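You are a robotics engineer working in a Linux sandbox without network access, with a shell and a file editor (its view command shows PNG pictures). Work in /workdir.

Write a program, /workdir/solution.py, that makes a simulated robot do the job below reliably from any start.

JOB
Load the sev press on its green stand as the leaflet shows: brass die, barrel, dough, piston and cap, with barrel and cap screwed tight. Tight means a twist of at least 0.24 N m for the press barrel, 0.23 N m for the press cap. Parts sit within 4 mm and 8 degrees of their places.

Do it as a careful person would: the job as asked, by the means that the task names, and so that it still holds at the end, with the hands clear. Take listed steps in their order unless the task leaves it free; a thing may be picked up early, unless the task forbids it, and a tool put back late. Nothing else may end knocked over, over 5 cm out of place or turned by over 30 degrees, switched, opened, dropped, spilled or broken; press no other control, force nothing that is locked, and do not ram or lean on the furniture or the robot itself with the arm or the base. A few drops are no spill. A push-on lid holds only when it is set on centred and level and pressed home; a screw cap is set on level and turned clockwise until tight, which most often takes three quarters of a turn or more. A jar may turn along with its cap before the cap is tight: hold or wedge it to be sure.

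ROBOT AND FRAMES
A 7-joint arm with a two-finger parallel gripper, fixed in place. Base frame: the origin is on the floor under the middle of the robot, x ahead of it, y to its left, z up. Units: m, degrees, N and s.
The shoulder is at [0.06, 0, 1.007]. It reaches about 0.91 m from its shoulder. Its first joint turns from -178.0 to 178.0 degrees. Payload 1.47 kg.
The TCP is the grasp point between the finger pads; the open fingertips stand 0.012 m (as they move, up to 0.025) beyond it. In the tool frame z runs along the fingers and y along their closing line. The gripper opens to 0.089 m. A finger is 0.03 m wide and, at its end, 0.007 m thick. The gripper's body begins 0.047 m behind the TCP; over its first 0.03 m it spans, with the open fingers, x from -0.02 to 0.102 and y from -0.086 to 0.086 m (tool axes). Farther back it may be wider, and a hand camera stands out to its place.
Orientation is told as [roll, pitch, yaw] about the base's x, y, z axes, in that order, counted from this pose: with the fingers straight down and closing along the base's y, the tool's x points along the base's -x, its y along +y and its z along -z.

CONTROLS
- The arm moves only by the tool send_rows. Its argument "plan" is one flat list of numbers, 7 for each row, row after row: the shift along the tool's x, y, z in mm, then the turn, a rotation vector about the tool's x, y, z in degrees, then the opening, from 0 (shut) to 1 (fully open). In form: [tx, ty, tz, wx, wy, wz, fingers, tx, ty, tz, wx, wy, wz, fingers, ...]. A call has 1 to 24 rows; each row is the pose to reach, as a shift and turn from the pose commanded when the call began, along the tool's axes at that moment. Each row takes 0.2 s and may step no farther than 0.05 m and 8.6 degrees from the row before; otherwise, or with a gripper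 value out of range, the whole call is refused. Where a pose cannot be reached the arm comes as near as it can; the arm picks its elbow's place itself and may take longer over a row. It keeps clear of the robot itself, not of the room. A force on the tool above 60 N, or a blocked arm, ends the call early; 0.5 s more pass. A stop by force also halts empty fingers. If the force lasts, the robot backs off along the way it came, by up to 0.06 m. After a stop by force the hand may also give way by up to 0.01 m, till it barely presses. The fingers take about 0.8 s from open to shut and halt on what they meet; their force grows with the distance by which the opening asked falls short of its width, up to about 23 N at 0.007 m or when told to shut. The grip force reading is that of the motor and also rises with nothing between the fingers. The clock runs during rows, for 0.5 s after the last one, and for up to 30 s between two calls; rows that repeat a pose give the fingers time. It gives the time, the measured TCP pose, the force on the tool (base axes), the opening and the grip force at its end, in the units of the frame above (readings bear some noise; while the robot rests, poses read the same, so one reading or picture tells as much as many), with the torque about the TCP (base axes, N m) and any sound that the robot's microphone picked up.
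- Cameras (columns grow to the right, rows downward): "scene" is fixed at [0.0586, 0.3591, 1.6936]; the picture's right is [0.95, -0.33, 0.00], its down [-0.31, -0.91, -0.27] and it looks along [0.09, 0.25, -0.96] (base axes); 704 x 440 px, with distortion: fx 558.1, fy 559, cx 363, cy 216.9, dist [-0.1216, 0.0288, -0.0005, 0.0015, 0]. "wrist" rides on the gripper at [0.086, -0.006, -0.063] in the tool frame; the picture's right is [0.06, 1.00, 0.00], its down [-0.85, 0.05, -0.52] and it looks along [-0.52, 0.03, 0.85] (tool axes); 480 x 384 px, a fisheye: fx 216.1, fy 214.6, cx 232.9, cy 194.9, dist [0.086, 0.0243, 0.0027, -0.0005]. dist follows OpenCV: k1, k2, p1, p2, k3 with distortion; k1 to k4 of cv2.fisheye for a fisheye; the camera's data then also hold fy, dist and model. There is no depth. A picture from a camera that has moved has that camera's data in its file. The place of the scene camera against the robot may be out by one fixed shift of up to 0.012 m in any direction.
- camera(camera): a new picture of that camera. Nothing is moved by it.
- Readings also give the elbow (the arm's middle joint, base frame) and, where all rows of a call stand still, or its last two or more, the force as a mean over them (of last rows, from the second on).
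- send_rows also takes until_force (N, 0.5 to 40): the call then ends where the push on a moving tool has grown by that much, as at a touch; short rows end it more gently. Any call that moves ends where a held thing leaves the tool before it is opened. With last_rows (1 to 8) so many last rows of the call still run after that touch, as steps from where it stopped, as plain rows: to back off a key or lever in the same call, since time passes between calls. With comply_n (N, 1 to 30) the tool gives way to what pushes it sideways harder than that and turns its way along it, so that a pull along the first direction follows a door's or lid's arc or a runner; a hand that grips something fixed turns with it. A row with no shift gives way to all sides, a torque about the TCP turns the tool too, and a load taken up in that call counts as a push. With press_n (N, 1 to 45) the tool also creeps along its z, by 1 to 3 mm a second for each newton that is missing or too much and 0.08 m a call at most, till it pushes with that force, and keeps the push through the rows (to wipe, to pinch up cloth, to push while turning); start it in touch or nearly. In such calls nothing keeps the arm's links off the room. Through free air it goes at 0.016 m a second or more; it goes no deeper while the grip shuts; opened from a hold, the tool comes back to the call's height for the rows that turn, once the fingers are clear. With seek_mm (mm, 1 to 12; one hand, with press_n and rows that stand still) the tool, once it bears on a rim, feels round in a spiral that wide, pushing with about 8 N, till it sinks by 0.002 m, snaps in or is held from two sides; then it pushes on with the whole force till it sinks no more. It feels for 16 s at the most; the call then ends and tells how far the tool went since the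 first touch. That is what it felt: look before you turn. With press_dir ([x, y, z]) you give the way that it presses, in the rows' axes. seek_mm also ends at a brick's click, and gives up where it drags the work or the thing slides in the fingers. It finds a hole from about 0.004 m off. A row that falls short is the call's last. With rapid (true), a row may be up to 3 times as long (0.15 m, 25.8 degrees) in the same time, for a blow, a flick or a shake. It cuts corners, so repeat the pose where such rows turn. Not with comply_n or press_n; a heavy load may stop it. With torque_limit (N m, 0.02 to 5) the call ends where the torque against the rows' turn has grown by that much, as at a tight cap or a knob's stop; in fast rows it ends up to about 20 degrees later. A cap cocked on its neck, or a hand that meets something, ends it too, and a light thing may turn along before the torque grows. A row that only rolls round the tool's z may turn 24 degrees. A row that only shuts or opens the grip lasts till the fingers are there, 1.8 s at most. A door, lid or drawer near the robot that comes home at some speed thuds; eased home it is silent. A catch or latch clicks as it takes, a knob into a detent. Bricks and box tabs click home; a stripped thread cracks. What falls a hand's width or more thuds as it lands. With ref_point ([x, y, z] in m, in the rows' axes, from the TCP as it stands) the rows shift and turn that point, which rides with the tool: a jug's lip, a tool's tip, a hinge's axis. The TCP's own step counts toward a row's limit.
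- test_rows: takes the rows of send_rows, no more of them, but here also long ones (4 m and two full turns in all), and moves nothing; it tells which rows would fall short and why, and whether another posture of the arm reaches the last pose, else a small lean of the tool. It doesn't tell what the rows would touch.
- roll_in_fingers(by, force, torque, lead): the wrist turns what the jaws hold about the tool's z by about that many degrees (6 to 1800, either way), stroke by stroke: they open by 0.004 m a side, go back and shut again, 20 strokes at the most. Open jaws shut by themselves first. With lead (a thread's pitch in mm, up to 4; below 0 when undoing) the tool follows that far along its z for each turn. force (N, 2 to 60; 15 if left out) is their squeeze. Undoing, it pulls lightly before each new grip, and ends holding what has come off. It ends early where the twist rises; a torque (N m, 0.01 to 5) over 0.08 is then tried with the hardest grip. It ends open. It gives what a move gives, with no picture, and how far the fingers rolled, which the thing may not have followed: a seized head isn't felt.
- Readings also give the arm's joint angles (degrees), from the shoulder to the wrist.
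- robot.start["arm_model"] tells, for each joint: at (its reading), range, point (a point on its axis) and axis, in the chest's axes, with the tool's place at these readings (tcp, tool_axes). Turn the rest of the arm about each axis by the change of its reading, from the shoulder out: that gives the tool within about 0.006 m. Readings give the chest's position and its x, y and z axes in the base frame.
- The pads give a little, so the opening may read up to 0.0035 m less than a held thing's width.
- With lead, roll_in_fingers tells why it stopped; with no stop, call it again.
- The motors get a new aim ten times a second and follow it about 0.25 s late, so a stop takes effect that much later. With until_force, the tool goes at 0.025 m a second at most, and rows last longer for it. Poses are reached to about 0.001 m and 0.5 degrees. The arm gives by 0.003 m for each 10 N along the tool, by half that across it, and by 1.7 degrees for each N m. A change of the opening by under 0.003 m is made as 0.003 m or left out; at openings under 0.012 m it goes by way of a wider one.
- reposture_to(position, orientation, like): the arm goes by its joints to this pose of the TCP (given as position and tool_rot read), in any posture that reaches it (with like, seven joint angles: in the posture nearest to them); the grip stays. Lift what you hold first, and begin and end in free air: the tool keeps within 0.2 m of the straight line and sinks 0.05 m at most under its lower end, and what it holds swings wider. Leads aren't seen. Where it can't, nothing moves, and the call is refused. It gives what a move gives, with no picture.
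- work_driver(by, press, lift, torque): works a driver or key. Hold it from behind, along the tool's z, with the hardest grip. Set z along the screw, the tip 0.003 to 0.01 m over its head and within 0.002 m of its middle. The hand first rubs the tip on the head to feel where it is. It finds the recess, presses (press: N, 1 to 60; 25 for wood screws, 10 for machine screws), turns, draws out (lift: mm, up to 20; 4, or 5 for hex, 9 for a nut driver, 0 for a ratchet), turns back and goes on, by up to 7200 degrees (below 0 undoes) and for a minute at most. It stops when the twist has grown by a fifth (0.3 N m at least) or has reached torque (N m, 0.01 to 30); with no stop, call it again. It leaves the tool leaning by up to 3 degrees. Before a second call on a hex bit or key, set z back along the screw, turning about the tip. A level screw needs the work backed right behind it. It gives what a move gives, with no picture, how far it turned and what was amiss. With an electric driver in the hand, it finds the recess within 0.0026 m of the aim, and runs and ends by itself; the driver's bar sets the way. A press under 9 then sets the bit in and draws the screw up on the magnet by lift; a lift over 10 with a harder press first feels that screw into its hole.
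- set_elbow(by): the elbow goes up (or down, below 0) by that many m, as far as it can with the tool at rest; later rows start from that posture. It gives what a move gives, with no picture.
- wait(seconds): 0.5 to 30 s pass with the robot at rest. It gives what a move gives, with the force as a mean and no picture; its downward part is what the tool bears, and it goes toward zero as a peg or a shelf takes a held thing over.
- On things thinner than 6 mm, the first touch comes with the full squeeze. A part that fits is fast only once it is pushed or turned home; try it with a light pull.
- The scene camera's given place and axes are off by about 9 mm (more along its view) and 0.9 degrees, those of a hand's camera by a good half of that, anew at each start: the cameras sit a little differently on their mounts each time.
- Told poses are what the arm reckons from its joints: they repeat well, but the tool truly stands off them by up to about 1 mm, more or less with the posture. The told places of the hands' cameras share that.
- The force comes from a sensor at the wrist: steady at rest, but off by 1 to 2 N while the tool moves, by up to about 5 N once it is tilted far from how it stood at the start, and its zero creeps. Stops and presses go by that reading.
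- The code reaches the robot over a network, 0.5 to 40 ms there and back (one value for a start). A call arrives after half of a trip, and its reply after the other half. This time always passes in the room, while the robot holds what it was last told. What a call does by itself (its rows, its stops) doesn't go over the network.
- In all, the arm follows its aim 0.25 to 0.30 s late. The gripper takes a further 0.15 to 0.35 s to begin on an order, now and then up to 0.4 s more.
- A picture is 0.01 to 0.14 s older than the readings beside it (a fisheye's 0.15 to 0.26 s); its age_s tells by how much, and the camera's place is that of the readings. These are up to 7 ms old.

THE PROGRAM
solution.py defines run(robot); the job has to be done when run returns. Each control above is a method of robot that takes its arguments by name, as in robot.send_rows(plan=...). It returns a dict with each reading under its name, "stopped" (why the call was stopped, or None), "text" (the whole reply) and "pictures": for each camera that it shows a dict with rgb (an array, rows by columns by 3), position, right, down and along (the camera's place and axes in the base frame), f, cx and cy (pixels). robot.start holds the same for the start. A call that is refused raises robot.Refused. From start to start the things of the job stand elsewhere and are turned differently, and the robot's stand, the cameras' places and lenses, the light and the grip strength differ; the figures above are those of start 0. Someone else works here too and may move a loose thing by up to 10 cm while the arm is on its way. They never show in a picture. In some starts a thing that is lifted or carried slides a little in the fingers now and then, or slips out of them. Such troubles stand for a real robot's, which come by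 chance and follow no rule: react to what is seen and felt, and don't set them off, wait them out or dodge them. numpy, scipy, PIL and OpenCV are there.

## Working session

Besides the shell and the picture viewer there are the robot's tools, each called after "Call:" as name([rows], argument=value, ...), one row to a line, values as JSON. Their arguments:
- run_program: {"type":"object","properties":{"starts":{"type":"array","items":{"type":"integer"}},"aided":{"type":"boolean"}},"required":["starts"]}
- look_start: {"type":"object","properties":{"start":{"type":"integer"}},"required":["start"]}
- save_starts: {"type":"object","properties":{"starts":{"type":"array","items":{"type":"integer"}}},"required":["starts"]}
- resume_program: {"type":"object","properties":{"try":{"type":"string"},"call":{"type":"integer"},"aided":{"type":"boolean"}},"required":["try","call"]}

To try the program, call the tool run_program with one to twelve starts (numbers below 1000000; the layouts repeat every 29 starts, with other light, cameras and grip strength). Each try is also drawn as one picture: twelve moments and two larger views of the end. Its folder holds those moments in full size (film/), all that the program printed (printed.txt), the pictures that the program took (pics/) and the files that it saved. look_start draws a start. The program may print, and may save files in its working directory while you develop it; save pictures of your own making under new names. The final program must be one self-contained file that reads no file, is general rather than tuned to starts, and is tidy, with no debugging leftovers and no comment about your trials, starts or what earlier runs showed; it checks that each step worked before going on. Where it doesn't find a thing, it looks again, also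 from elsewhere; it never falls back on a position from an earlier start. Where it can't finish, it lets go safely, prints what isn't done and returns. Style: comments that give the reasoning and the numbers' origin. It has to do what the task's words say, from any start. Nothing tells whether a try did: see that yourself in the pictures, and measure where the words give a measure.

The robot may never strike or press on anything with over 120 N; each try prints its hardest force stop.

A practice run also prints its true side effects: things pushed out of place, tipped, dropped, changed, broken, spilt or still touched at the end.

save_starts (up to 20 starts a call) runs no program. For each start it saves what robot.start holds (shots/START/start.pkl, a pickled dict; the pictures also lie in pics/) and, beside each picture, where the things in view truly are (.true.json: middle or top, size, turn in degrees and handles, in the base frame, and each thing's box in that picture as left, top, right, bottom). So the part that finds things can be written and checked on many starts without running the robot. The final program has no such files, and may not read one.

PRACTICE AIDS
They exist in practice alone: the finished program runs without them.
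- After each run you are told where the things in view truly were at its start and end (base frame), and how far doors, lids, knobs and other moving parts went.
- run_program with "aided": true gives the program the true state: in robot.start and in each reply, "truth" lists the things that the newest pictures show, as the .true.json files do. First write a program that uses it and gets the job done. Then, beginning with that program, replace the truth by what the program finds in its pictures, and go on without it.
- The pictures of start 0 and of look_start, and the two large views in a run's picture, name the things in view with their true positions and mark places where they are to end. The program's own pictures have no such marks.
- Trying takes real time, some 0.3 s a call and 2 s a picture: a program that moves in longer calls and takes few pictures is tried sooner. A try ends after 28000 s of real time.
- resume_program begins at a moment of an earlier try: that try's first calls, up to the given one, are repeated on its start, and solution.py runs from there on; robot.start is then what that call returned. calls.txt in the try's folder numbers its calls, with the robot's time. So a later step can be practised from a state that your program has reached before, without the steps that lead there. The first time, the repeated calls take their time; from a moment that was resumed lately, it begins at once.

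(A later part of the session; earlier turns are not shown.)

Call:
run_program(starts=[325,326,327,328,306])

```text
start 325: the program ran to its end; ended at 639 s after 360 calls; force stops 0; side effects: none; picture: runs/068_start325/film.png
truly, at the start (base frame, m): brass sev die middle [0.289, 0.705, 0.776], turned 65.0 degrees; gram flour dough middle [0.388, 0.615, 0.789], turned 166.0 degrees; press piston middle [0.411, 0.462, 0.768], turned -55.0 degrees; press barrel middle [0.598, 0.466, 0.779], turned 79.0 degrees; press cap middle [0.31, 0.516, 0.771], turned 159.0 degrees; dough saucer middle [0.445, 0.328, 0.757], turned 77.0 degrees
truly, at the end (base frame, m): press barrel middle [0.434, 0.55, 0.877], turned -24.0 degrees; press cap middle [0.434, 0.55, 0.963], turned -136.0 degrees; dough saucer middle [0.445, 0.328, 0.757], turned 77.0 degrees; steel gathiya die middle [0.232, 0.636, 0.776], turned 52.0 degrees
truly, parts that move: teal mailer right lid wing turns from 90 (shut) to 0 (open) degrees: 0 at the start, 0 to 0 on the way, 0 at the end; teal mailer tuck flap turns from 90 (shut) to 0 (open) degrees: -0 at the start, -0 to -0 on the way, -0 at the end; teal mailer lid turns from 90 (shut) to 0 (open) degrees: -0 at the start, -0 to -0 on the way, -0 at the end; teal mailer right back ear turns from 90 (shut) to 0 (open) degrees: 0 at the start, 0 to 0 on the way, 0 at the end; teal mailer back wall turns from 90 (shut) to 0 (open) degrees: -0 at the start, -0 to -0 on the way, -0 at the end; teal mailer right inner wall turns from 90 (shut) to 0 (open) degrees: 0 at the start, 0 to 0 on the way, 0 at the end; teal mailer right wall top turns from 90 (shut) to 0 (open) degrees: 0 at the start, 0 to 0 on the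 way, 0 at the end
die: done
barrel: done
dough: done
piston: done
cap: done

start 326: the program ran to its end; ended at 776 s after 434 calls; force stops 0; side effects: none; picture: runs/068_start326/film.png
truly, at the start (base frame, m): brass sev die middle [0.057, 0.551, 0.764], turned -140.0 degrees; gram flour dough middle [0.198, 0.664, 0.777], turned -33.0 degrees; press piston middle [0.316, 0.61, 0.759], turned -177.0 degrees; press barrel middle [0.375, 0.47, 0.77], turned 26.0 degrees; press cap middle [0.116, 0.422, 0.762], turned 14.0 degrees; steel gathiya die middle [-0.02, 0.522, 0.764], turned 23.0 degrees; die rest middle [0.02, 0.539, 0.752], turned -67.0 degrees; peanut chikki bar middle [-0.027, 0.717, 0.752], turned -36.0 degrees; dough saucer middle [0.229, 0.273, 0.747], turned 56.0 degrees; leaflet middle [0.342, 0.811, 0.875], turned -40.0 degrees
truly, at the end (base frame, m): press cap middle [0.215, 0.53, 0.963], turned 129.0 degrees; dough saucer middle [0.229, 0.273, 0.747], turned 56.0 degrees; steel gathiya die middle [-0.02, 0.522, 0.764], turned 23.0 degrees; die rest middle [0.02, 0.539, 0.752], turned -67.0 degrees
truly, parts that move: teal mailer right front ear turns from 90 (shut) to 0 (open) degrees: -0 at the start, -0 to -0 on the way, -0 at the end; teal mailer front wall turns from 90 (shut) to 0 (open) degrees: 0 at the start, 0 to 0 on the way, 0 at the end; teal mailer right inner wall turns from 90 (shut) to 0 (open) degrees: 0 at the start, 0 to 0 on the way, 0 at the end; teal mailer right wall top turns from 90 (shut) to 0 (open) degrees: 0 at the start, 0 to 0 on the way, 0 at the end; teal mailer right outer wall turns from 90 (shut) to 0 (open) degrees: -0 at the start, -0 to -0 on the way, -0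 at the end
die: done
barrel: done
dough: done
piston: done
cap: it slipped out of the fingers
cap: it slipped out of the fingers
cap: done

start 327: the program ran to its end; ended at 757 s after 417 calls; force stops 0; side effects: none; picture: runs/068_start327/film.png
truly, at the start (base frame, m): brass sev die middle [0.185, 0.737, 0.766], turned 68.0 degrees; gram flour dough middle [0.439, 0.471, 0.776], turned -176.0 degrees; press piston middle [0.15, 0.373, 0.759], turned 37.0 degrees; press barrel middle [0.315, 0.652, 0.769], turned 121.0 degrees; press cap middle [0.212, 0.521, 0.762], turned -1.0 degrees
truly, at the end (base frame, m): press barrel middle [0.293, 0.554, 0.865], turned 179.0 degrees; press cap middle [0.293, 0.554, 0.949], turned 90.0 degrees; dough saucer middle [0.239, 0.352, 0.748], turned 23.0 degrees; steel gathiya die middle [0.175, 0.642, 0.766], turned 83.0 degrees
truly, parts that move: teal mailer right front ear turns from 90 (shut) to 0 (open) degrees: -0 at the start, -0 to -0 on the way, -0 at the end; teal mailer right inner wall turns from 90 (shut) to 0 (open) degrees: 0 at the start, 0 to 0 on the way, 0 at the end; teal mailer right wall top turns from 90 (shut) to 0 (open) degrees: 0 at the start, 0 to 0 on the way, 0 at the end; teal mailer right outer wall turns from 90 (shut) to 0 (open) degrees: -0 at the start, -0 to -0 on the way, -0 at the end; teal mailer front wall turns from 90 (shut) to 0 (open) degrees: 0 at the start, 0 to 0 on the way, 0 at the end; teal mailer right back ear turns from 90 (shut) to 0 (open) degrees: 0 at the start, 0 to 0 on the way, 0 at the end; teal mailer left front ear turns from 90 (shut) to 0 (open) degrees: -0 at the start, -0 to -0 on the way, -0 at the end
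die: done
barrel: it needs another hold to go in
barrel: done
dough: done
piston: done
cap: done

start 328: the program ran to its end; ended at 773 s after 427 calls; force stops 0; side effects: none; picture: runs/068_start328/film.png
truly, at the start (base frame, m): brass sev die middle [0.089, 0.711, 0.759], turned -112.0 degrees; gram flour dough middle [0.303, 0.528, 0.768], turned -124.0 degrees; press piston middle [0.36, 0.591, 0.751], turned -143.0 degrees; press barrel middle [0.242, 0.715, 0.761], turned 7.0 degrees; press cap middle [0.117, 0.513, 0.754], turned -154.0 degrees; steel gathiya die middle [0.046, 0.632, 0.759], turned 60.0 degrees; die rest middle [0.07, 0.673, 0.747], turned -30.0 degrees; dough saucer middle [0.253, 0.396, 0.74], turned 88.0 degrees
truly, at the end (base frame, m): press barrel middle [0.256, 0.617, 0.853], turned -128.0 degrees; press cap middle [0.256, 0.617, 0.935], turned 134.0 degrees; dough saucer middle [0.253, 0.396, 0.74], turned 88.0 degrees; steel gathiya die middle [0.046, 0.632, 0.759], turned 60.0 degrees
truly, parts that move: teal mailer right inner wall turns from 90 (shut) to 0 (open) degrees: 0 at the start, 0 to 0 on the way, 0 at the end; teal mailer right front ear turns from 90 (shut) to 0 (open) degrees: -0 at the start, -0 to -0 on the way, -0 at the end; teal mailer right wall top turns from 90 (shut) to 0 (open) degrees: 0 at the start, 0 to 0 on the way, 0 at the end; teal mailer right outer wall turns from 90 (shut) to 0 (open) degrees: -0 at the start, -0 to -0 on the way, -0 at the end
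die: done
barrel: it needs another hold to go in
barrel: done
dough: done
piston: it slipped out of the fingers
piston: done
cap: done

start 306: the program ran to its end; ended at 648 s after 360 calls; force stops 0; side effects: none; picture: runs/068_start306/film.png
truly, at the start (base frame, m): brass sev die middle [0.264, 0.607, 0.757], turned 85.0 degrees; gram flour dough middle [0.4, 0.57, 0.768], turned 158.0 degrees; press piston middle [0.323, 0.411, 0.751], turned -160.0 degrees; press barrel middle [0.348, 0.223, 0.761], turned -15.0 degrees; press cap middle [0.18, 0.421, 0.753], turned 98.0 degrees; steel gathiya die middle [0.271, 0.515, 0.757], turned 91.0 degrees; die rest middle [0.27, 0.561, 0.745], turned 1.0 degrees
truly, at the end (base frame, m): press barrel middle [0.441, 0.473, 0.859], turned 54.0 degrees; press cap middle [0.441, 0.473, 0.946], turned -11.0 degrees; dough saucer middle [0.463, 0.313, 0.739], turned 99.0 degrees; steel gathiya die middle [0.271, 0.515, 0.757], turned 91.0 degrees; die rest middle [0.27, 0.561, 0.745], turned 1.0 degrees
truly, parts that move: teal mailer right inner wall turns from 90 (shut) to 0 (open) degrees: 0 at the start, 0 to 0 on the way, 0 at the end; teal mailer right wall top turns from 90 (shut) to 0 (open) degrees: 0 at the start, 0 to 0 on the way, 0 at the end; teal mailer right front ear turns from 90 (shut) to 0 (open) degrees: -0 at the start, -0 to -0 on the way, -0 at the end; teal mailer right outer wall turns from 90 (shut) to 0 (open) degrees: -0 at the start, -0 to -0 on the way, -0 at the end; teal mailer right back ear turns from 90 (shut) to 0 (open) degrees: 0 at the start, 0 to 0 on the way, 0 at the end; teal mailer right lid wing turns from 90 (shut) to 0 (open)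 degrees: 0 at the start, 0 to 0 on the way, 0 at the end
die: done
barrel: done
dough: done
piston: done
cap: done
```

```bash
cd /workdir && python - <<'E'
import cv2,glob,numpy as np
ims=[]
for d in sorted(glob.glob('runs/06[78]_*')):
    f=sorted(glob.glob(d+'/pics/*wrist.png'))
    im=cv2.imread(f[-2])[20:280,90:390].copy(); cv2.putText(im,d[-3:],(5,25),0,0.8,(0,255,255),2); ims.append(im)
ims.append(0*ims[0])
cv2.imwrite('pics/end67.png',np.vstack([np.hstack(ims[k:k+6]) for k in (0,6,12)]))
E
for k in "slipped out" "missed it" "been moved" "another hold" "slid far"; do echo "$k: $(grep -l "$k" runs/06[678]_*/printed.txt | wc -l) tries, $(cat runs/06[678]_*/printed.txt | grep -c "$k") times"; done; grep -c "cap: done" runs/06[678]_*/printed.txt | grep -c ":1"; cmp solution.py bak/final2.py && echo same; grep -niE "trial|start [0-9]|earlier run|debug" solution.py
```

```text
slipped out: 9 tries, 11 times
missed it: 7 tries, 7 times
been moved: 1 tries, 1 times
another hold: 5 tries, 5 times
slid far: 1 tries, 1 times
29
same
```

View /workdir/pics/end67.png

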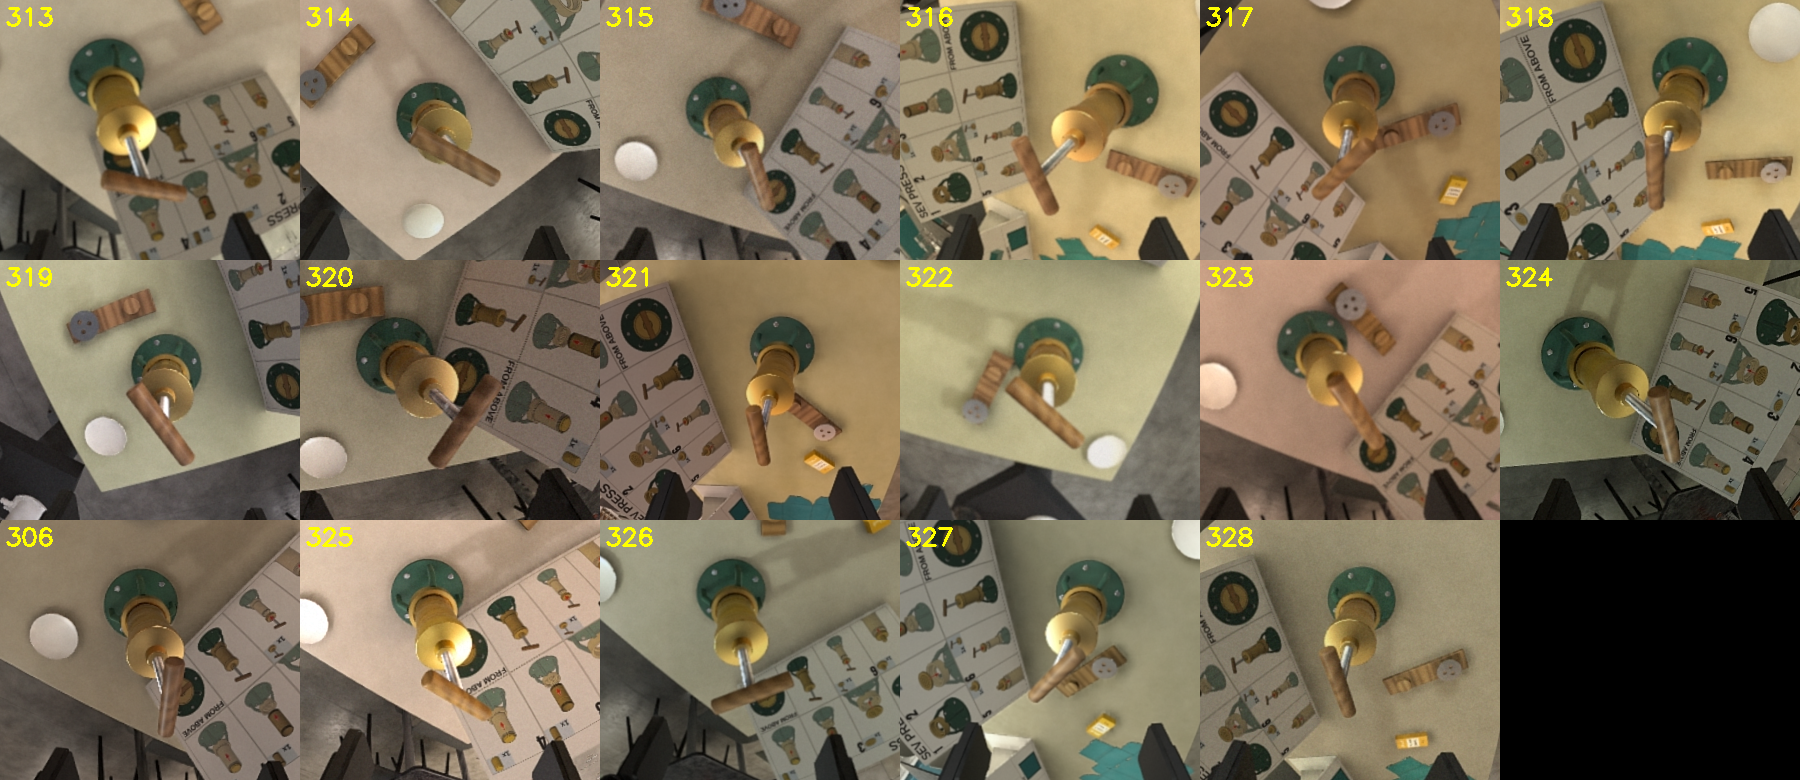

